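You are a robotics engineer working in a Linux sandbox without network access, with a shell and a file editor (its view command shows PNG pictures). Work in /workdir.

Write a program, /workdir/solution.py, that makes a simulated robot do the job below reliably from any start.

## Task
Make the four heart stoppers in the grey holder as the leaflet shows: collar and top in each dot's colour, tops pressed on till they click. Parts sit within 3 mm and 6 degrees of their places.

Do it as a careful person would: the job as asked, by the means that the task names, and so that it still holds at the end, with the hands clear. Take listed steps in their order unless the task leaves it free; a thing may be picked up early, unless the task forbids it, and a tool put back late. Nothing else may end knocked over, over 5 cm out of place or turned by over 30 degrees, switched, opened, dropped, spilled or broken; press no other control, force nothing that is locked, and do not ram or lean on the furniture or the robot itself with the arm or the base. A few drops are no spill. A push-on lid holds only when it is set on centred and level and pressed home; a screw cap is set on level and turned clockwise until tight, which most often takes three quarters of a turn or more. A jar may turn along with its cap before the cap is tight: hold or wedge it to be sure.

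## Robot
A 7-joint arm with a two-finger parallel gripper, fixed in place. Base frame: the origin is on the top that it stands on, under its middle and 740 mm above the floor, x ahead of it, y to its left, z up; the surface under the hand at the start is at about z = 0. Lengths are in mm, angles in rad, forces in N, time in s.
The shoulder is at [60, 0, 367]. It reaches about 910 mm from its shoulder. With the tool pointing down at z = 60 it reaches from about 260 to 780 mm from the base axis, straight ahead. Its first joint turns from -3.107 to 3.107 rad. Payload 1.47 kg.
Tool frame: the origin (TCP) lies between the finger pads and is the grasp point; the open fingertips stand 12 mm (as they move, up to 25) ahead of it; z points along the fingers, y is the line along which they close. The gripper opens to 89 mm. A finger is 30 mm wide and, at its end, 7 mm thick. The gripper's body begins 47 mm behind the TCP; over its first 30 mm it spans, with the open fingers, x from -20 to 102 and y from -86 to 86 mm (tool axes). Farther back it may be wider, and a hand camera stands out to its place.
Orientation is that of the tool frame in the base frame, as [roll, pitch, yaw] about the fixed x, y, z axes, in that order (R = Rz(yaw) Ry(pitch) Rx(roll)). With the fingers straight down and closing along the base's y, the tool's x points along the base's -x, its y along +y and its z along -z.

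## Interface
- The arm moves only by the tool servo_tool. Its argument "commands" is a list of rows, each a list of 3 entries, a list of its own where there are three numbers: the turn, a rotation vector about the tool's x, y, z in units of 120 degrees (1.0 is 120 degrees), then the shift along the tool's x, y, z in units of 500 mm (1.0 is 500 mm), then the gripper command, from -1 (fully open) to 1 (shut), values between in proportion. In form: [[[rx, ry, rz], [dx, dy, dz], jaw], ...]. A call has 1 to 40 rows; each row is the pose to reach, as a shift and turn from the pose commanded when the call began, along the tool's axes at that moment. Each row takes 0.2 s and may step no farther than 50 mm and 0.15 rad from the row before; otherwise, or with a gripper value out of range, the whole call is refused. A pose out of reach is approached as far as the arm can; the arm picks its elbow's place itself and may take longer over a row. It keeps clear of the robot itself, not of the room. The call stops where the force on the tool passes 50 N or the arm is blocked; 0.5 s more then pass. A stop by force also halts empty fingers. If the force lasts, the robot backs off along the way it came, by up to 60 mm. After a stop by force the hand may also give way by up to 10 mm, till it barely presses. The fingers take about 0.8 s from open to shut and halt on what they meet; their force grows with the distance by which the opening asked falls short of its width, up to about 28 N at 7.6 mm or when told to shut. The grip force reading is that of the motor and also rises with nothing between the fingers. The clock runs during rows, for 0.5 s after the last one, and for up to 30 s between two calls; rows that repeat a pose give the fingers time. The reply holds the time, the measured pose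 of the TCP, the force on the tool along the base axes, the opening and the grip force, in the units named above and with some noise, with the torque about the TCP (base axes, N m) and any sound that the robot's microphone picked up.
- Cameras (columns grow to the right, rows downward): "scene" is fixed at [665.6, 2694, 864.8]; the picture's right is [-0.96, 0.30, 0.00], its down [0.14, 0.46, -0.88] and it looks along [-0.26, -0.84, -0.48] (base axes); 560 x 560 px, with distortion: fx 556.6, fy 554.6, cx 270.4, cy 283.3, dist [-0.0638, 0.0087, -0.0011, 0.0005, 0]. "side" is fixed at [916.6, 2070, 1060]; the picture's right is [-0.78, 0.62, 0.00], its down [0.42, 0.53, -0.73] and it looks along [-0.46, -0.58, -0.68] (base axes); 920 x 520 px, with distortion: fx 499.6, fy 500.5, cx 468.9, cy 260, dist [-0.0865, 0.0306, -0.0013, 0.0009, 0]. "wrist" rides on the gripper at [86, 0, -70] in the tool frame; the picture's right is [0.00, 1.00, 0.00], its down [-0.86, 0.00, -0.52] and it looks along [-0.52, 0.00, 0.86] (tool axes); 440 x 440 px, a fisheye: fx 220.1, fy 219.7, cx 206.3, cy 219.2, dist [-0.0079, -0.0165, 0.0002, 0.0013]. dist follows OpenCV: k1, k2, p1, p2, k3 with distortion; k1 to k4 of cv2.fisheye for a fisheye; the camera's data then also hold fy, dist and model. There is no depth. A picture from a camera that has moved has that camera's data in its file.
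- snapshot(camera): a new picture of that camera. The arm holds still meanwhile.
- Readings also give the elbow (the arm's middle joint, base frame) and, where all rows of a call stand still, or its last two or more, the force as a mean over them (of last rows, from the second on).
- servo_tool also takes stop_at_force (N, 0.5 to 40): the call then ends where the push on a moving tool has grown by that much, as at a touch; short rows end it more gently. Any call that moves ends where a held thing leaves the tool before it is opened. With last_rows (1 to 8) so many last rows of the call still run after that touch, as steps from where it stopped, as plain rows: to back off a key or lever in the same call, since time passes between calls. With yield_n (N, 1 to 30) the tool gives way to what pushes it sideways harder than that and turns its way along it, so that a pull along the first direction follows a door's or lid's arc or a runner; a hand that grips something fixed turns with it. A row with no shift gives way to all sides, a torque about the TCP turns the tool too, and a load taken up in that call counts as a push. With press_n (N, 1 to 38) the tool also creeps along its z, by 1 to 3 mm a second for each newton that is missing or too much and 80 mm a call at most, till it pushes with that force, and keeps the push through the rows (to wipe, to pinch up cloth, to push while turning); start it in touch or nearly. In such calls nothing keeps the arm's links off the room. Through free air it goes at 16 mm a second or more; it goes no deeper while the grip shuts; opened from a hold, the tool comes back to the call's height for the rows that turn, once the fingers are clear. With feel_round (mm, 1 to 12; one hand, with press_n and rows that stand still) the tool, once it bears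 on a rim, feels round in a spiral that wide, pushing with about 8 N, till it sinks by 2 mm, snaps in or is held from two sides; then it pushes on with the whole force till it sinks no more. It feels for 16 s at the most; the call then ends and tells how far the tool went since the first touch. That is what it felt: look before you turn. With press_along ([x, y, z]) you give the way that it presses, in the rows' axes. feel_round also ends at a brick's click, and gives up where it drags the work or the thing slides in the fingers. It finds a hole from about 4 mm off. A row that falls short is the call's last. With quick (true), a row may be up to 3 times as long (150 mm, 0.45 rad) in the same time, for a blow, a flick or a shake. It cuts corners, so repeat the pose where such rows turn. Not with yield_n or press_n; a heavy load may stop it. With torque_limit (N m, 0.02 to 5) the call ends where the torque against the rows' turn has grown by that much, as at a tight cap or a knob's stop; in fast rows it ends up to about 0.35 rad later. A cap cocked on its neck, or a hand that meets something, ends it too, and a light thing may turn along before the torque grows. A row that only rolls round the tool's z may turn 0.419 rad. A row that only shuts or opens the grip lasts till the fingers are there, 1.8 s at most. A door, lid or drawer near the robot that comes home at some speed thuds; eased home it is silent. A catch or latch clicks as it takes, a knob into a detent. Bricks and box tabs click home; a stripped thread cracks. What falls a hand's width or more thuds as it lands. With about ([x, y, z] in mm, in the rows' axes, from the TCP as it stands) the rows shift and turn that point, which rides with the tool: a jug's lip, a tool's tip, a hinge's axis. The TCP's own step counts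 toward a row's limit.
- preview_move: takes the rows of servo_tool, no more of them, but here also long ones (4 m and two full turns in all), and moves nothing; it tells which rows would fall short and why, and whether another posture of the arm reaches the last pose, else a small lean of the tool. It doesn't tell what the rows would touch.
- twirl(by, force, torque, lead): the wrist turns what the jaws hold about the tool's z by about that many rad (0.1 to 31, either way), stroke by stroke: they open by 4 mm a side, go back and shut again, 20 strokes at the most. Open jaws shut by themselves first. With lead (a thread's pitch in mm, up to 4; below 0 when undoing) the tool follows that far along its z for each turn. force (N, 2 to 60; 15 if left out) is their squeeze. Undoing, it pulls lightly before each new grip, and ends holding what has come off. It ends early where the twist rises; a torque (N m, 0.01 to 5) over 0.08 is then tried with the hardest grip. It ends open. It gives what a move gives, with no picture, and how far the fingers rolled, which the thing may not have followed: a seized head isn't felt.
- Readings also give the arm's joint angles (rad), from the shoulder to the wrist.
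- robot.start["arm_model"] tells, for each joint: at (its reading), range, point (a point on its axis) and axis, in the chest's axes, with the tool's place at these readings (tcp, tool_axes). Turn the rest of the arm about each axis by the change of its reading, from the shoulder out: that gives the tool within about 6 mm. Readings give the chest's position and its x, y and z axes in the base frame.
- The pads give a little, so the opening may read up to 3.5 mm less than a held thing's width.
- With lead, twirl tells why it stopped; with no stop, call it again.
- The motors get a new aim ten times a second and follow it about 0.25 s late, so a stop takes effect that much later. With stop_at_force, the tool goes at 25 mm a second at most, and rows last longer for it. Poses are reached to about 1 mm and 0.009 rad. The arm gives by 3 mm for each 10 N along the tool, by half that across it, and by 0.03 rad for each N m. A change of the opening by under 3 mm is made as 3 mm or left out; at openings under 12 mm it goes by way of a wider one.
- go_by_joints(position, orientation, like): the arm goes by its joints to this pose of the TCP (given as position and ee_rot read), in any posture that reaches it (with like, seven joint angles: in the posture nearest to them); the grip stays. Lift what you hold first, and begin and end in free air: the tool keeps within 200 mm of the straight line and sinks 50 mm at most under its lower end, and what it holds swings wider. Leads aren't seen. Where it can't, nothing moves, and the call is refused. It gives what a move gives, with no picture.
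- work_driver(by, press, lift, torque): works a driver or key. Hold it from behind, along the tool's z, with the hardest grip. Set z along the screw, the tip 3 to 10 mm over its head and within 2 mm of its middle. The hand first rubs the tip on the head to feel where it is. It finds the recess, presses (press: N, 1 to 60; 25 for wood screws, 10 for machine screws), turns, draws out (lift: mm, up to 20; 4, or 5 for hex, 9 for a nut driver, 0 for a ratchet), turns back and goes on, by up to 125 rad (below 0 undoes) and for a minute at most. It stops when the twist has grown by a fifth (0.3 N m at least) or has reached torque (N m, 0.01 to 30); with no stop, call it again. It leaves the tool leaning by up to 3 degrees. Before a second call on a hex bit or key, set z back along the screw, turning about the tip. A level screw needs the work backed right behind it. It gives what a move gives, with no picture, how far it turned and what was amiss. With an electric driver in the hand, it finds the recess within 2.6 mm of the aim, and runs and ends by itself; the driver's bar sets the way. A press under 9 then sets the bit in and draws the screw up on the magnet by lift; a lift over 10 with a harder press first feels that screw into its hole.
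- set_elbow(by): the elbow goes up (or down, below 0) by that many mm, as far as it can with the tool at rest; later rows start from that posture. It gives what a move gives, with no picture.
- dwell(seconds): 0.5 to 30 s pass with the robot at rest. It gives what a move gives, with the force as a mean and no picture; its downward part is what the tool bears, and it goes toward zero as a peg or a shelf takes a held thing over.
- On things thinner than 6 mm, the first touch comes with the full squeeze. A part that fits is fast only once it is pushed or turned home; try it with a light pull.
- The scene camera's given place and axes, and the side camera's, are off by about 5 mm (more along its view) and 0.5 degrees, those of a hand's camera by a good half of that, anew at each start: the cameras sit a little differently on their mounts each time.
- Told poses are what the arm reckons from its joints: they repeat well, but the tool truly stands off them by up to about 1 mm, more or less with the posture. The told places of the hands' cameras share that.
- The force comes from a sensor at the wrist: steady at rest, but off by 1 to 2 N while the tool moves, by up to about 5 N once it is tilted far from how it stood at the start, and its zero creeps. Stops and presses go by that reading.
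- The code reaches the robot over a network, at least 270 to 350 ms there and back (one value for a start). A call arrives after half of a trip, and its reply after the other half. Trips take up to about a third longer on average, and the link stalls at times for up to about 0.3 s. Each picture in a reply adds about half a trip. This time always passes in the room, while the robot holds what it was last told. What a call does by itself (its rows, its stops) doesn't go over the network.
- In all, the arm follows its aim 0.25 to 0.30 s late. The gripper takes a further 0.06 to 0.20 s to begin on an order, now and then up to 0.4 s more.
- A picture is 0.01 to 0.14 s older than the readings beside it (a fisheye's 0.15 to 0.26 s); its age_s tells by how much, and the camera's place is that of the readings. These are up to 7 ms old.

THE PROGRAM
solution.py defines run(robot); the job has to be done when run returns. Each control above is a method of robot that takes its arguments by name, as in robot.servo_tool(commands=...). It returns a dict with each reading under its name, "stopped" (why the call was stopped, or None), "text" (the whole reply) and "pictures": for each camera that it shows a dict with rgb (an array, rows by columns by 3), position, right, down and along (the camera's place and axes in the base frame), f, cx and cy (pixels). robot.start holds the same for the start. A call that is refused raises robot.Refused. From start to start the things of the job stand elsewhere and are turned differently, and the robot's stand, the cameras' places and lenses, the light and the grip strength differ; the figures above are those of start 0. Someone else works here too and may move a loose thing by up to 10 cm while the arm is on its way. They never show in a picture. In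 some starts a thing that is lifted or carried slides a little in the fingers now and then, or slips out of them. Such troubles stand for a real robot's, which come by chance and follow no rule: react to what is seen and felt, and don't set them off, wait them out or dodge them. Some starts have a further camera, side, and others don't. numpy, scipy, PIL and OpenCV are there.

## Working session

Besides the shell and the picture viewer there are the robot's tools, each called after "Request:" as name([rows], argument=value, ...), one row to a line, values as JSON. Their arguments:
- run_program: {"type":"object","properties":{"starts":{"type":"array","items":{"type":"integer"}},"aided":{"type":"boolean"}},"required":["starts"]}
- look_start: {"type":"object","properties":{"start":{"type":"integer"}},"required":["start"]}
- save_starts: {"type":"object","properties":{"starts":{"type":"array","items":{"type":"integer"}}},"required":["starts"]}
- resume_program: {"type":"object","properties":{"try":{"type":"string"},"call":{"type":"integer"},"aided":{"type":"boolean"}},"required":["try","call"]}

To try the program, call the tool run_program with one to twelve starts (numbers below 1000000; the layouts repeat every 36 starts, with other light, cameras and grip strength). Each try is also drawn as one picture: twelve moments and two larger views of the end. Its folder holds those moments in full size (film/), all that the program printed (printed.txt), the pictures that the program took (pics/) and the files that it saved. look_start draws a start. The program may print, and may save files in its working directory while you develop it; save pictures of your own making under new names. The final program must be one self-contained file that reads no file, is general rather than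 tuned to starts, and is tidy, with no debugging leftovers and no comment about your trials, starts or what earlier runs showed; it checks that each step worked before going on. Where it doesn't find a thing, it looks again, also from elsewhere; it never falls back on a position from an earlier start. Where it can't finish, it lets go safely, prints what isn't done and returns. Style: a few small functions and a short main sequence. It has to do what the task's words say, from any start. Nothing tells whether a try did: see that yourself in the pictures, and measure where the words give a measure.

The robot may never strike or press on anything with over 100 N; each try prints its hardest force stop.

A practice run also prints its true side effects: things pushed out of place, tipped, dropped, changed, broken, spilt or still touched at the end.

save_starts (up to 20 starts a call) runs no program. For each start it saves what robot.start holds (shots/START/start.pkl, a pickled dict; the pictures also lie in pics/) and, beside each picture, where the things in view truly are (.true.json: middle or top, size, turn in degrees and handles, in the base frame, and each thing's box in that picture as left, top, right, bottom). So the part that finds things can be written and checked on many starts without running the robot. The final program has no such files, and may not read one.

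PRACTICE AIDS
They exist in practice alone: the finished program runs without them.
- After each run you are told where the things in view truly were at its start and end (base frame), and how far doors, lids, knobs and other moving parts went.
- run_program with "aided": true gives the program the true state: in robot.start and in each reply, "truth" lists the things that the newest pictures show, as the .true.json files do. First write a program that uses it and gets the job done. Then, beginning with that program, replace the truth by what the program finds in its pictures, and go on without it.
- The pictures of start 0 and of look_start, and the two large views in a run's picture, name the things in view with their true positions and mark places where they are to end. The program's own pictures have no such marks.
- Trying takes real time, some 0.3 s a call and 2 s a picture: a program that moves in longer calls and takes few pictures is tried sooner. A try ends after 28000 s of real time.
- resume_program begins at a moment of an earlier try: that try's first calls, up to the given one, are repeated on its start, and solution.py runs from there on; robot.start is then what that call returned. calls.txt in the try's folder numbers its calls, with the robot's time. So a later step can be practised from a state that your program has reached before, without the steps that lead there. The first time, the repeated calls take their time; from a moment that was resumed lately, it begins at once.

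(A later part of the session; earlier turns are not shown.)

Request:
run_program(starts=[73,77,79], aided=true)

```text
start 73: the program ran to its end; ended at 59 s after 36 calls; force stops 0; side effects: none; picture: runs/011_start73/film.png
truly, at the start (base frame, mm): stopper holder middle [159.0, 384.0, 20.0], turned -91.0 degrees; steel stopper middle [412.0, 668.0, 36.0], turned -169.0 degrees; red collar middle [-46.0, 510.0, 6.0], turned -72.0 degrees; steel stopper middle [259.0, 499.0, 36.0], turned 112.0 degrees; yellow collar middle [259.0, 774.0, 6.0], turned -90.0 degrees; steel stopper middle [81.0, 537.0, 36.0], turned 37.0 degrees; teal collar middle [292.0, 350.0, 6.0], turned -128.0 degrees; steel stopper middle [87.0, 422.0, 36.0], turned -77.0 degrees; purple collar middle [122.0, 654.0, 6.0], turned 12.0 degrees; red heart top middle [215.0, 184.0, 26.0], turned 37.0 degrees; yellow heart top middle [31.0, 394.0, 10.0], turned -123.0 degrees; teal heart top middle [301.0, 145.0, 10.0], turned -43.0 degrees; purple heart top middle [260.0, 245.0, 16.0], turned 11.0 degrees; peg board middle [176.0, 167.0, 14.0], turned -91.0 degrees; stopper leaflet middle [432.0, 400.0, 133.0], turned -90.0 degrees; drilled block middle [243.0, 615.0, 19.0], turned -90.0 degrees
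truly, at the end (base frame, mm): stopper holder middle [159.0, 384.0, 20.0], turned -91.0 degrees; steel stopper middle [412.0, 668.0, 36.0], turned -169.0 degrees; red collar middle [-46.0, 510.0, 6.0], turned -72.0 degrees; steel stopper middle [259.0, 499.0, 36.0], turned 112.0 degrees; yellow collar middle [259.0, 774.0, 6.0], turned -90.0 degrees; steel stopper middle [81.0, 537.0, 36.0], turned 37.0 degrees; teal collar middle [292.0, 350.0, 6.0], turned -128.0 degrees; steel stopper middle [87.0, 422.0, 36.0], turned -77.0 degrees; purple collar middle [122.0, 654.0, 6.0], turned 12.0 degrees; red heart top middle [215.0, 184.0, 26.0], turned 37.0 degrees; yellow heart top middle [31.0, 394.0, 10.0], turned -123.0 degrees; teal heart top middle [301.0, 145.0, 10.0], turned -43.0 degrees; purple heart top middle [260.0, 245.0, 16.0], turned 11.0 degrees; drilled block middle [243.0, 615.0, 19.0], turned -90.0 degrees; tall poured block middle [78.0, 925.0, 21.0], turned 10.0 degrees; medium poured block middle [174.0, 922.0, 16.0], turned -110.0 degrees

start 77: the program ran to its end; ended at 61 s after 36 calls; force stops 0; side effects: none; picture: runs/011_start77/film.png
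truly, at the start (base frame, mm): stopper holder middle [423.0, -51.0, 20.0], turned -145.0 degrees; steel stopper middle [652.0, 39.0, 36.0], turned -19.0 degrees; red collar middle [304.0, 19.0, 6.0], turned 115.0 degrees; steel stopper middle [238.0, 117.0, 36.0], turned 103.0 degrees; yellow collar middle [604.0, 170.0, 6.0], turned 51.0 degrees; steel stopper middle [418.0, 170.0, 36.0], turned 102.0 degrees; teal collar middle [589.0, 256.0, 6.0], turned -74.0 degrees; steel stopper middle [522.0, 264.0, 36.0], turned -55.0 degrees; purple collar middle [407.0, 244.0, 6.0], turned 26.0 degrees; red heart top middle [230.0, -252.0, 10.0], turned 150.0 degrees; yellow heart top middle [271.0, 25.0, 15.0], turned -2.0 degrees; teal heart top middle [115.0, -260.0, 10.0], turned -119.0 degrees; purple heart top middle [182.0, -300.0, 10.0], turned 8.0 degrees; drilled block middle [571.0, 86.0, 19.0], turned -135.0 degrees; stopper leaflet middle [520.0, -209.0, 133.0], turned -137.0 degrees
truly, at the end (base frame, mm): stopper holder middle [423.0, -51.0, 20.0], turned -145.0 degrees; steel stopper middle [652.0, 39.0, 36.0], turned -19.0 degrees; red collar middle [304.0, 19.0, 6.0], turned 115.0 degrees; steel stopper middle [238.0, 117.0, 36.0], turned 103.0 degrees; yellow collar middle [604.0, 170.0, 6.0], turned 51.0 degrees; steel stopper middle [418.0, 170.0, 36.0], turned 102.0 degrees; teal collar middle [589.0, 256.0, 6.0], turned -74.0 degrees; steel stopper middle [522.0, 264.0, 36.0], turned -55.0 degrees; purple collar middle [407.0, 244.0, 6.0], turned 26.0 degrees; red heart top middle [230.0, -252.0, 10.0], turned 150.0 degrees; yellow heart top middle [271.0, 25.0, 15.0], turned -2.0 degrees; teal heart top middle [115.0, -260.0, 10.0], turned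 -119.0 degrees; purple heart top middle [182.0, -300.0, 10.0], turned 8.0 degrees; tall poured block middle [673.0, 423.0, 21.0], turned -35.0 degrees; medium poured block middle [752.0, 489.0, 16.0], turned 65.0 degrees; medium poured block middle [739.0, 352.0, 16.0], turned -155.0 degrees

start 79: the program ran to its end; ended at 53 s after 36 calls; force stops 0; side effects: none; picture: runs/011_start79/film.png
truly, at the start (base frame, mm): stopper holder middle [455.0, -282.0, 20.0], turned 178.0 degrees; steel stopper middle [814.0, -380.0, 36.0], turned 121.0 degrees; red collar middle [410.0, -435.0, 6.0], turned -162.0 degrees; steel stopper middle [256.0, -420.0, 36.0], turned 10.0 degrees; yellow collar middle [760.0, -218.0, 6.0], turned 66.0 degrees; steel stopper middle [746.0, -406.0, 36.0], turned 44.0 degrees; teal collar middle [626.0, -124.0, 6.0], turned -80.0 degrees; steel stopper middle [480.0, -371.0, 36.0], turned -108.0 degrees; purple collar middle [693.0, -263.0, 6.0], turned 141.0 degrees; red heart top middle [91.0, -369.0, 10.0], turned 174.0 degrees; yellow heart top middle [541.0, -167.0, 10.0], turned -164.0 degrees; teal heart top middle [196.0, -253.0, 41.0], turned -162.0 degrees; purple heart top middle [121.0, -433.0, 10.0], turned 67.0 degrees; peg board middle [239.0, -295.0, 14.0], turned -177.0 degrees; stopper leaflet middle [450.0, -582.0, 133.0], turned 180.0 degrees
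truly, at the end (base frame, mm): stopper holder middle [455.0, -282.0, 20.0], turned 178.0 degrees; steel stopper middle [814.0, -380.0, 36.0], turned 121.0 degrees; red collar middle [410.0, -435.0, 6.0], turned -162.0 degrees; steel stopper middle [256.0, -420.0, 36.0], turned 10.0 degrees; yellow collar middle [760.0, -218.0, 6.0], turned 66.0 degrees; steel stopper middle [746.0, -406.0, 36.0], turned 44.0 degrees; teal collar middle [626.0, -124.0, 6.0], turned -80.0 degrees; steel stopper middle [480.0, -371.0, 36.0], turned -108.0 degrees; purple collar middle [693.0, -263.0, 6.0], turned 141.0 degrees; red heart top middle [91.0, -369.0, 10.0], turned 174.0 degrees; yellow heart top middle [541.0, -167.0, 10.0], turned -164.0 degrees; teal heart top middle [196.0, -253.0, 41.0], turned -162.0 degrees; purple heart top middle [121.0, -433.0, 10.0], turned 67.0 degrees; drilled block middle [665.0, -393.0, 19.0], turned 180.0 degrees; tall poured block middle [975.0, -228.0, 21.0], turned -80.0 degrees; medium poured block middle [971.0, -324.0, 16.0], turned 160.0 degrees
```

Request:
run_program(starts=[72,74,75,76,78,80,81,82,83,84,85], aided=true)

```text
start 72: the program crashed; ended at 33 s after 22 calls; force stops 0; side effects: none; picture: runs/012_start72/film.png
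truly, at the start (base frame, mm): stopper holder middle [530.0, 169.0, 20.0], turned -132.0 degrees; steel stopper middle [394.0, 166.0, 36.0], turned -174.0 degrees; red collar middle [483.0, 356.0, 6.0], turned -20.0 degrees; steel stopper middle [453.0, 255.0, 36.0], turned 89.0 degrees; yellow collar middle [714.0, 167.0, 6.0], turned 172.0 degrees; steel stopper middle [633.0, 80.0, 36.0], turned 64.0 degrees; teal collar middle [651.0, 151.0, 6.0], turned -33.0 degrees; steel stopper middle [653.0, 358.0, 36.0], turned -47.0 degrees; purple collar middle [602.0, 441.0, 6.0], turned 143.0 degrees; red heart top middle [557.0, 80.0, 10.0], turned 45.0 degrees; yellow heart top middle [403.0, -142.0, 10.0], turned 172.0 degrees; teal heart top middle [515.0, 30.0, 10.0], turned -69.0 degrees; purple heart top middle [303.0, -127.0, 10.0], turned 7.0 degrees; peg board middle [377.0, -2.0, 14.0], turned -135.0 degrees; stopper leaflet middle [799.0, 56.0, 133.0], turned -134.0 degrees; drilled block middle [748.0, 263.0, 19.0], turned -135.0 degrees
truly, at the end (base frame, mm): stopper holder middle [530.0, 169.0, 20.0], turned -132.0 degrees; steel stopper middle [394.0, 166.0, 36.0], turned -174.0 degrees; red collar middle [483.0, 356.0, 6.0], turned -20.0 degrees; steel stopper middle [453.0, 255.0, 36.0], turned 89.0 degrees; steel stopper middle [633.0, 80.0, 36.0], turned 64.0 degrees; teal collar middle [651.0, 151.0, 6.0], turned -33.0 degrees; steel stopper middle [653.0, 358.0, 36.0], turned -47.0 degrees; purple collar middle [602.0, 441.0, 6.0], turned 143.0 degrees; red heart top middle [557.0, 80.0, 10.0], turned 45.0 degrees; yellow heart top middle [403.0, -142.0, 10.0], turned 172.0 degrees; teal heart top middle [515.0, 30.0, 10.0], turned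 -69.0 degrees; purple heart top middle [303.0, -127.0, 10.0], turned 7.0 degrees
Traceback (most recent call last):
  File "solution.py", line 94, in run
    L=T['stopper leaflet']; H=T['stopper holder']; n=rz(L['yaw'])@[0,-1,0]; h=np.array(H['centre'])
      ~^^^^^^^^^^^^^^^^^^^
KeyError: 'stopper leaflet'

start 74: the program ran to its end; ended at 60 s after 36 calls; force stops 0; side effects: none; picture: runs/012_start74/film.png
truly, at the start (base frame, mm): stopper holder middle [437.0, 34.0, 20.0], turned -118.0 degrees; steel stopper middle [783.0, 91.0, 36.0], turned 157.0 degrees; red collar middle [501.0, -98.0, 6.0], turned -161.0 degrees; steel stopper middle [438.0, 254.0, 36.0], turned -155.0 degrees; yellow collar middle [614.0, 181.0, 6.0], turned 146.0 degrees; steel stopper middle [624.0, 347.0, 36.0], turned 110.0 degrees; teal collar middle [757.0, 304.0, 6.0], turned 150.0 degrees; steel stopper middle [541.0, -25.0, 36.0], turned -168.0 degrees; purple collar middle [340.0, 166.0, 6.0], turned -13.0 degrees; red heart top middle [298.0, -119.0, 26.0], turned -4.0 degrees; yellow heart top middle [417.0, -191.0, 10.0], turned 14.0 degrees; teal heart top middle [203.0, -228.0, 10.0], turned 1.0 degrees; purple heart top middle [332.0, -298.0, 10.0], turned 46.0 degrees
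truly, at the end (base frame, mm): stopper holder middle [437.0, 34.0, 20.0], turned -118.0 degrees; steel stopper middle [783.0, 91.0, 36.0], turned 157.0 degrees; red collar middle [501.0, -98.0, 6.0], turned -161.0 degrees; steel stopper middle [438.0, 254.0, 36.0], turned -155.0 degrees; yellow collar middle [614.0, 181.0, 6.0], turned 146.0 degrees; steel stopper middle [624.0, 347.0, 36.0], turned 110.0 degrees; teal collar middle [757.0, 304.0, 6.0], turned 150.0 degrees; steel stopper middle [541.0, -25.0, 36.0], turned -168.0 degrees; purple collar middle [340.0, 166.0, 6.0], turned -13.0 degrees; red heart top middle [298.0, -119.0, 26.0], turned -4.0 degrees; yellow heart top middle [417.0, -191.0, 10.0], turned 14.0 degrees; teal heart top middle [203.0, -228.0, 10.0], turned 1.0 degrees; purple heart top middle [332.0, -298.0, 10.0], turned 46.0 degrees; tall poured block middle [779.0, 458.0, 21.0], turned -35.0 degrees; drilled block middle [677.0, 122.0, 19.0], turned -135.0 degrees; medium poured block middle [845.0, 388.0, 16.0], turned -155.0 degrees

start 75: the program ran to its end; ended at 62 s after 36 calls; force stops 0; side effects: none; picture: runs/012_start75/film.png
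truly, at the start (base frame, mm): stopper holder middle [328.0, 289.0, 20.0], turned 19.0 degrees; steel stopper middle [229.0, 406.0, 36.0], turned 3.0 degrees; red collar middle [124.0, 511.0, 6.0], turned -124.0 degrees; steel stopper middle [408.0, 158.0, 36.0], turned -49.0 degrees; yellow collar middle [248.0, 568.0, 6.0], turned 0.0 degrees; steel stopper middle [155.0, 335.0, 36.0], turned 157.0 degrees; teal collar middle [231.0, 477.0, 6.0], turned 153.0 degrees; steel stopper middle [423.0, 591.0, 36.0], turned 16.0 degrees; purple collar middle [176.0, 175.0, 6.0], turned -158.0 degrees; red heart top middle [275.0, -132.0, 15.0], turned 154.0 degrees; yellow heart top middle [419.0, -91.0, 10.0], turned -164.0 degrees; teal heart top middle [307.0, -176.0, 10.0], turned -88.0 degrees; purple heart top middle [312.0, 48.0, 20.0], turned 162.0 degrees; stopper leaflet middle [581.0, 238.0, 133.0], turned -91.0 degrees; peg board middle [252.0, -43.0, 14.0], turned -73.0 degrees; drilled block middle [393.0, 465.0, 19.0], turned -90.0 degrees
truly, at the end (base frame, mm): stopper holder middle [328.0, 289.0, 20.0], turned 19.0 degrees; steel stopper middle [229.0, 406.0, 36.0], turned 3.0 degrees; red collar middle [124.0, 511.0, 6.0], turned -124.0 degrees; steel stopper middle [408.0, 158.0, 36.0], turned -49.0 degrees; yellow collar middle [248.0, 568.0, 6.0], turned 0.0 degrees; steel stopper middle [155.0, 335.0, 36.0], turned 157.0 degrees; teal collar middle [231.0, 477.0, 6.0], turned 153.0 degrees; steel stopper middle [423.0, 591.0, 36.0], turned 16.0 degrees; purple collar middle [176.0, 175.0, 6.0], turned -158.0 degrees; red heart top middle [275.0, -132.0, 15.0], turned 154.0 degrees; yellow heart top middle [419.0, -91.0, 10.0], turned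 -164.0 degrees; teal heart top middle [307.0, -176.0, 10.0], turned -88.0 degrees; purple heart top middle [312.0, 48.0, 20.0], turned 162.0 degrees; tall poured block middle [227.0, 775.0, 21.0], turned 10.0 degrees; medium poured block middle [324.0, 772.0, 16.0], turned -110.0 degrees; medium poured block middle [236.0, 877.0, 16.0], turned 110.0 degrees

start 76: the program ran to its end; ended at 59 s after 36 calls; force stops 0; side effects: none; picture: runs/012_start76/film.png
truly, at the start (base frame, mm): stopper holder middle [208.0, 300.0, 20.0], turned -90.0 degrees; steel stopper middle [76.0, 497.0, 36.0], turned -116.0 degrees; red collar middle [318.0, 270.0, 6.0], turned -166.0 degrees; steel stopper middle [56.0, 617.0, 36.0], turned -133.0 degrees; yellow collar middle [48.0, 384.0, 6.0], turned -132.0 degrees; steel stopper middle [412.0, 550.0, 36.0], turned -111.0 degrees; teal collar middle [129.0, 355.0, 6.0], turned -143.0 degrees; steel stopper middle [183.0, 509.0, 36.0], turned 35.0 degrees; purple collar middle [315.0, 333.0, 6.0], turned -168.0 degrees; red heart top middle [349.0, 4.0, 10.0], turned -151.0 degrees; yellow heart top middle [286.0, 176.0, 10.0], turned -7.0 degrees; teal heart top middle [106.0, 351.0, 18.0], turned -91.0 degrees; purple heart top middle [33.0, 301.0, 10.0], turned -75.0 degrees; stopper leaflet middle [482.0, 300.0, 133.0], turned -90.0 degrees; drilled block middle [293.0, 515.0, 19.0], turned -90.0 degrees; peg board middle [218.0, 65.0, 14.0], turned -90.0 degrees
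truly, at the end (base frame, mm): stopper holder middle [208.0, 300.0, 20.0], turned -90.0 degrees; steel stopper middle [76.0, 497.0, 36.0], turned -116.0 degrees; red collar middle [318.0, 270.0, 6.0], turned -166.0 degrees; steel stopper middle [56.0, 617.0, 36.0], turned -133.0 degrees; yellow collar middle [48.0, 384.0, 6.0], turned -132.0 degrees; steel stopper middle [412.0, 550.0, 36.0], turned -111.0 degrees; teal collar middle [129.0, 355.0, 6.0], turned -143.0 degrees; steel stopper middle [183.0, 509.0, 36.0], turned 35.0 degrees; purple collar middle [315.0, 333.0, 6.0], turned -168.0 degrees; red heart top middle [349.0, 4.0, 10.0], turned -151.0 degrees; yellow heart top middle [286.0, 176.0, 10.0], turned -7.0 degrees; teal heart top middle [106.0, 351.0, 18.0], turned -91.0 degrees; purple heart top middle [33.0, 301.0, 10.0], turned -75.0 degrees; tall poured block middle [127.0, 825.0, 21.0], turned 10.0 degrees; drilled block middle [293.0, 515.0, 19.0], turned -90.0 degrees

start 78: the program ran to its end; ended at 55 s after 36 calls; force stops 0; side effects: none; picture: runs/012_start78/film.png
truly, at the start (base frame, mm): stopper holder middle [418.0, 14.0, 20.0], turned 30.0 degrees; steel stopper middle [512.0, 206.0, 36.0], turned -34.0 degrees; red collar middle [268.0, 102.0, 6.0], turned -153.0 degrees; steel stopper middle [656.0, 194.0, 36.0], turned -179.0 degrees; yellow collar middle [386.0, 292.0, 6.0], turned 107.0 degrees; steel stopper middle [558.0, 339.0, 36.0], turned 161.0 degrees; teal collar middle [365.0, 181.0, 6.0], turned 110.0 degrees; steel stopper middle [276.0, 225.0, 36.0], turned -141.0 degrees; purple collar middle [472.0, 292.0, 6.0], turned 56.0 degrees; red heart top middle [286.0, -151.0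, 20.0], turned 45.0 degrees; yellow heart top middle [287.0, 129.0, 15.0], turned -86.0 degrees; teal heart top middle [163.0, -90.0, 41.0], turned -123.0 degrees; purple heart top middle [182.0, -234.0, 10.0], turned -50.0 degrees; stopper leaflet middle [599.0, -138.0, 133.0], turned -132.0 degrees; drilled block middle [607.0, 122.0, 19.0], turned -135.0 degrees; peg board middle [223.0, -97.0, 14.0], turned -138.0 degrees
truly, at the end (base frame, mm): stopper holder middle [418.0, 14.0, 20.0], turned 30.0 degrees; steel stopper middle [512.0, 206.0, 36.0], turned -34.0 degrees; steel stopper middle [656.0, 194.0, 36.0], turned -179.0 degrees; yellow collar middle [386.0, 292.0, 6.0], turned 107.0 degrees; steel stopper middle [558.0, 339.0, 36.0], turned 161.0 degrees; teal collar middle [365.0, 181.0, 6.0], turned 110.0 degrees; steel stopper middle [276.0, 225.0, 36.0], turned -141.0 degrees; purple collar middle [472.0, 292.0, 6.0], turned 56.0 degrees; red heart top middle [286.0, -151.0, 20.0], turned 45.0 degrees; yellow heart top middle [287.0, 129.0, 15.0], turned -86.0 degrees; teal heart top middle [163.0, -90.0, 41.0], turned -123.0 degrees; purple heart top middle [182.0, -234.0, 10.0], turned -50.0 degrees; tall poured block middle [709.0, 458.0, 21.0], turned -35.0 degrees; medium poured block middle [775.0, 388.0, 16.0], turned -155.0 degrees; drilled block middle [607.0, 122.0, 19.0], turned -135.0 degrees; medium poured block middle [787.0, 525.0, 16.0], turned 65.0 degrees

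start 80: the program crashed; ended at 28 s after 22 calls; force stops 0; side effects: none; picture: runs/012_start80/film.png
truly, at the start (base frame, mm): stopper holder middle [520.0, 279.0, 20.0], turned -3.0 degrees; steel stopper middle [398.0, 166.0, 36.0], turned -137.0 degrees; red collar middle [257.0, 272.0, 6.0], turned 110.0 degrees; steel stopper middle [202.0, 445.0, 36.0], turned -15.0 degrees; yellow collar middle [611.0, 178.0, 6.0], turned 114.0 degrees; steel stopper middle [244.0, 376.0, 36.0], turned 93.0 degrees; teal collar middle [573.0, 423.0, 6.0], turned 79.0 degrees; steel stopper middle [255.0, 186.0, 36.0], turned -63.0 degrees; purple collar middle [463.0, 409.0, 6.0], turned 84.0 degrees; red heart top middle [429.0, 387.0, 10.0], turned -53.0 degrees; yellow heart top middle [487.0, 424.0, 17.0], turned -172.0 degrees; teal heart top middle [854.0, 200.0, 41.0], turned 44.0 degrees; purple heart top middle [711.0, 285.0, 10.0], turned 161.0 degrees
truly, at the end (base frame, mm): stopper holder middle [520.0, 279.0, 20.0], turned -3.0 degrees; steel stopper middle [398.0, 166.0, 36.0], turned -137.0 degrees; red collar middle [257.0, 272.0, 6.0], turned 110.0 degrees; steel stopper middle [202.0, 445.0, 36.0], turned -15.0 degrees; yellow collar middle [611.0, 178.0, 6.0], turned 114.0 degrees; steel stopper middle [244.0, 376.0, 36.0], turned 93.0 degrees; teal collar middle [573.0, 423.0, 6.0], turned 79.0 degrees; steel stopper middle [255.0, 186.0, 36.0], turned -63.0 degrees; purple collar middle [463.0, 409.0, 6.0], turned 84.0 degrees; red heart top middle [429.0, 387.0, 10.0], turned -53.0 degrees; yellow heart top middle [487.0, 424.0, 17.0], turned -172.0 degrees; teal heart top middle [854.0, 200.0, 41.0], turned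 44.0 degrees; purple heart top middle [711.0, 285.0, 10.0], turned 161.0 degrees; medium poured block middle [-67.0, 328.0, 16.0], turned 75.0 degrees; medium poured block middle [-78.0, 236.0, 16.0], turned -160.0 degrees; medium poured block middle [28.0, 324.0, 16.0], turned -20.0 degrees
Traceback (most recent call last):
  File "solution.py", line 94, in run
    L=T['stopper leaflet']; H=T['stopper holder']; n=rz(L['yaw'])@[0,-1,0]; h=np.array(H['centre'])
      ~^^^^^^^^^^^^^^^^^^^
KeyError: 'stopper leaflet'

start 81: the program ran to its end; ended at 53 s after 36 calls; force stops 0; side effects: none; picture: runs/012_start81/film.png
truly, at the start (base frame, mm): stopper holder middle [303.0, -210.0, 20.0], turned 175.0 degrees; steel stopper middle [404.0, -298.0, 36.0], turned -69.0 degrees; red collar middle [316.0, -32.0, 6.0], turned 149.0 degrees; steel stopper middle [555.0, -170.0, 36.0], turned -150.0 degrees; yellow collar middle [612.0, -361.0, 6.0], turned -136.0 degrees; steel stopper middle [644.0, -200.0, 36.0], turned -60.0 degrees; teal collar middle [386.0, -44.0, 6.0], turned 78.0 degrees; steel stopper middle [525.0, 75.0, 36.0], turned 152.0 degrees; purple collar middle [339.0, -310.0, 6.0], turned 147.0 degrees; red heart top middle [29.0, -196.0, 26.0], turned 17.0 degrees; yellow heart top middle [123.0, -246.0, 18.0], turned -30.0 degrees; teal heart top middle [-31.0, -292.0, 10.0], turned 154.0 degrees; purple heart top middle [211.0, -350.0, 10.0], turned 87.0 degrees; stopper leaflet middle [300.0, -482.0, 133.0], turned 180.0 degrees; drilled block middle [515.0, -293.0, 19.0], turned 180.0 degrees
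truly, at the end (base frame, mm): stopper holder middle [303.0, -210.0, 20.0], turned 175.0 degrees; steel stopper middle [404.0, -298.0, 36.0], turned -69.0 degrees; red collar middle [316.0, -32.0, 6.0], turned 149.0 degrees; steel stopper middle [555.0, -170.0, 36.0], turned -150.0 degrees; yellow collar middle [612.0, -361.0, 6.0], turned -136.0 degrees; steel stopper middle [644.0, -200.0, 36.0], turned -60.0 degrees; teal collar middle [386.0, -44.0, 6.0], turned 78.0 degrees; steel stopper middle [525.0, 75.0, 36.0], turned 152.0 degrees; purple collar middle [339.0, -310.0, 6.0], turned 147.0 degrees; red heart top middle [29.0, -196.0, 26.0], turned 17.0 degrees; yellow heart top middle [123.0, -246.0, 18.0], turned -30.0 degrees; teal heart top middle [-31.0, -292.0, 10.0], turned 154.0 degrees; purple heart top middle [211.0, -350.0, 10.0], turned 87.0 degrees; tall poured block middle [825.0, -128.0, 21.0], turned -80.0 degrees; medium poured block middle [822.0, -224.0, 16.0], turned 160.0 degrees; medium poured block middle [927.0, -136.0, 16.0], turned 20.0 degrees

start 82: the program ran to its end; ended at 60 s after 36 calls; force stops 0; side effects: none; picture: runs/012_start82/film.png
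truly, at the start (base frame, mm): stopper holder middle [469.0, 33.0, 20.0], turned 134.0 degrees; steel stopper middle [550.0, 174.0, 36.0], turned -134.0 degrees; red collar middle [646.0, 286.0, 6.0], turned -109.0 degrees; steel stopper middle [586.0, 48.0, 36.0], turned 48.0 degrees; yellow collar middle [637.0, 25.0, 6.0], turned -53.0 degrees; steel stopper middle [598.0, 256.0, 36.0], turned 38.0 degrees; teal collar middle [759.0, 242.0, 6.0], turned 120.0 degrees; steel stopper middle [505.0, 374.0, 36.0], turned -11.0 degrees; purple collar middle [529.0, 83.0, 6.0], turned 129.0 degrees; red heart top middle [339.0, -291.0, 10.0], turned -37.0 degrees; yellow heart top middle [310.0, -53.0, 26.0], turned 12.0 degrees; teal heart top middle [464.0, -80.0, 10.0], turned -107.0 degrees; purple heart top middle [441.0, 183.0, 10.0], turned -93.0 degrees; peg board middle [272.0, -19.0, 14.0], turned -120.0 degrees; stopper leaflet middle [656.0, -158.0, 133.0], turned -137.0 degrees
truly, at the end (base frame, mm): stopper holder middle [469.0, 33.0, 20.0], turned 134.0 degrees; steel stopper middle [550.0, 174.0, 36.0], turned -134.0 degrees; red collar middle [646.0, 286.0, 6.0], turned -109.0 degrees; steel stopper middle [586.0, 48.0, 36.0], turned 48.0 degrees; yellow collar middle [637.0, 25.0, 6.0], turned -53.0 degrees; steel stopper middle [598.0, 256.0, 36.0], turned 38.0 degrees; teal collar middle [759.0, 242.0, 6.0], turned 120.0 degrees; steel stopper middle [505.0, 374.0, 36.0], turned -11.0 degrees; purple collar middle [529.0, 83.0, 6.0], turned 129.0 degrees; red heart top middle [339.0, -291.0, 10.0], turned -37.0 degrees; yellow heart top middle [310.0, -53.0, 26.0], turned 12.0 degrees; teal heart top middle [464.0, -80.0, 10.0], turned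 -107.0 degrees; purple heart top middle [441.0, 183.0, 10.0], turned -93.0 degrees; tall poured block middle [779.0, 458.0, 21.0], turned -35.0 degrees; drilled block middle [677.0, 122.0, 19.0], turned -135.0 degrees; medium poured block middle [845.0, 388.0, 16.0], turned -155.0 degrees

start 83: the program ran to its end; ended at 64 s after 36 calls; force stops 0; side effects: none; picture: runs/012_start83/film.png
truly, at the start (base frame, mm): stopper holder middle [241.0, 299.0, 20.0], turned -84.0 degrees; steel stopper middle [209.0, 506.0, 36.0], turned -20.0 degrees; red collar middle [143.0, 319.0, 6.0], turned -78.0 degrees; steel stopper middle [364.0, 125.0, 36.0], turned -133.0 degrees; yellow collar middle [364.0, 626.0, 6.0], turned -90.0 degrees; steel stopper middle [122.0, 270.0, 36.0], turned 6.0 degrees; teal collar middle [342.0, 301.0, 6.0], turned 76.0 degrees; steel stopper middle [239.0, 663.0, 36.0], turned 40.0 degrees; purple collar middle [84.0, 479.0, 6.0], turned -93.0 degrees; red heart top middle [319.0, 127.0, 15.0], turned -77.0 degrees; yellow heart top middle [77.0, 347.0, 10.0], turned 172.0 degrees; teal heart top middle [255.0, 104.0, 26.0], turned -83.0 degrees; purple heart top middle [323.0, -32.0, 10.0], turned 156.0 degrees; stopper leaflet middle [525.0, 287.0, 133.0], turned -90.0 degrees; peg board middle [232.0, 47.0, 14.0], turned -96.0 degrees
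truly, at the end (base frame, mm): stopper holder middle [241.0, 299.0, 20.0], turned -84.0 degrees; steel stopper middle [209.0, 506.0, 36.0], turned -20.0 degrees; red collar middle [143.0, 319.0, 6.0], turned -78.0 degrees; steel stopper middle [364.0, 125.0, 36.0], turned -133.0 degrees; yellow collar middle [364.0, 626.0, 6.0], turned -90.0 degrees; steel stopper middle [122.0, 270.0, 36.0], turned 6.0 degrees; teal collar middle [342.0, 301.0, 6.0], turned 76.0 degrees; steel stopper middle [239.0, 663.0, 36.0], turned 40.0 degrees; purple collar middle [84.0, 479.0, 6.0], turned -93.0 degrees; red heart top middle [319.0, 127.0, 15.0], turned -77.0 degrees; yellow heart top middle [77.0, 347.0, 10.0], turned 172.0 degrees; teal heart top middle [255.0, 104.0, 26.0], turned -83.0 degrees; purple heart top middle [323.0, -32.0, 10.0], turned 156.0 degrees; tall poured block middle [177.0, 825.0, 21.0], turned 10.0 degrees; medium poured block middle [274.0, 822.0, 16.0], turned -110.0 degrees; drilled block middle [343.0, 515.0, 19.0], turned -90.0 degrees

start 84: the program ran to its end; ended at 59 s after 36 calls; force stops 0; side effects: none; picture: runs/012_start84/film.png
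truly, at the start (base frame, mm): stopper holder middle [382.0, 117.0, 20.0], turned -127.0 degrees; steel stopper middle [470.0, 443.0, 36.0], turned -8.0 degrees; red collar middle [464.0, 282.0, 6.0], turned 77.0 degrees; steel stopper middle [521.0, 230.0, 36.0], turned 6.0 degrees; yellow collar middle [408.0, 428.0, 6.0], turned -158.0 degrees; steel stopper middle [536.0, 334.0, 36.0], turned -45.0 degrees; teal collar middle [481.0, 67.0, 6.0], turned -101.0 degrees; steel stopper middle [325.0, 300.0, 36.0], turned -150.0 degrees; purple collar middle [310.0, 170.0, 6.0], turned -70.0 degrees; red heart top middle [211.0, -46.0, 26.0], turned -26.0 degrees; yellow heart top middle [427.0, -45.0, 10.0], turned 176.0 degrees; teal heart top middle [180.0, -192.0, 10.0], turned -140.0 degrees; purple heart top middle [320.0, -159.0, 10.0], turned 155.0 degrees; drilled block middle [607.0, 192.0, 19.0], turned -135.0 degrees
truly, at the end (base frame, mm): stopper holder middle [382.0, 117.0, 20.0], turned -127.0 degrees; steel stopper middle [470.0, 443.0, 36.0], turned -8.0 degrees; red collar middle [464.0, 282.0, 6.0], turned 77.0 degrees; steel stopper middle [521.0, 230.0, 36.0], turned 6.0 degrees; yellow collar middle [408.0, 428.0, 6.0], turned -158.0 degrees; steel stopper middle [536.0, 334.0, 36.0], turned -45.0 degrees; teal collar middle [481.0, 67.0, 6.0], turned -101.0 degrees; steel stopper middle [325.0, 300.0, 36.0], turned -150.0 degrees; purple collar middle [310.0, 170.0, 6.0], turned -70.0 degrees; red heart top middle [211.0, -46.0, 26.0], turned -26.0 degrees; yellow heart top middle [427.0, -45.0, 10.0], turned 176.0 degrees; teal heart top middle [180.0, -192.0, 10.0], turned -140.0 degrees; purple heart top middle [320.0, -159.0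, 10.0], turned 155.0 degrees; tall poured block middle [709.0, 529.0, 21.0], turned -35.0 degrees

start 85: the program ran to its end; ended at 61 s after 36 calls; force stops 0; side effects: none; picture: runs/012_start85/film.png
truly, at the start (base frame, mm): stopper holder middle [181.0, 369.0, 20.0], turned -93.0 degrees; steel stopper middle [324.0, 491.0, 13.0], turned 8.0 degrees; red collar middle [219.0, 576.0, 6.0], turned 148.0 degrees; steel stopper middle [296.0, 664.0, 36.0], turned 5.0 degrees; yellow collar middle [79.0, 484.0, 6.0], turned 11.0 degrees; steel stopper middle [331.0, 728.0, 36.0], turned 122.0 degrees; teal collar middle [93.0, 330.0, 6.0], turned 115.0 degrees; steel stopper middle [407.0, 589.0, 36.0], turned -91.0 degrees; purple collar middle [35.0, 603.0, 6.0], turned -111.0 degrees; red heart top middle [343.0, 169.0, 10.0], turned -7.0 degrees; yellow heart top middle [285.0, 417.0, 10.0], turned -8.0 degrees; teal heart top middle [355.0, 76.0, 10.0], turned -74.0 degrees; purple heart top middle [355.0, 422.0, 10.0], turned -82.0 degrees
truly, at the end (base frame, mm): stopper holder middle [181.0, 369.0, 20.0], turned -93.0 degrees; steel stopper middle [324.0, 491.0, 13.0], turned 8.0 degrees; red collar middle [219.0, 576.0, 6.0], turned 148.0 degrees; steel stopper middle [296.0, 664.0, 36.0], turned 5.0 degrees; yellow collar middle [79.0, 484.0, 6.0], turned 11.0 degrees; steel stopper middle [331.0, 728.0, 36.0], turned 122.0 degrees; teal collar middle [93.0, 330.0, 6.0], turned 115.0 degrees; steel stopper middle [407.0, 589.0, 36.0], turned -91.0 degrees; purple collar middle [35.0, 603.0, 6.0], turned -111.0 degrees; red heart top middle [343.0, 169.0, 10.0], turned -7.0 degrees; yellow heart top middle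 [285.0, 417.0, 10.0], turned -8.0 degrees; teal heart top middle [355.0, 76.0, 10.0], turned -74.0 degrees; purple heart top middle [355.0, 422.0, 10.0], turned -82.0 degrees; drilled block middle [313.0, 576.0, 19.0], turned -87.0 degrees; tall poured block middle [128.0, 875.0, 21.0], turned 10.0 degrees; medium poured block middle [224.0, 872.0, 16.0], turned -110.0 degrees
```

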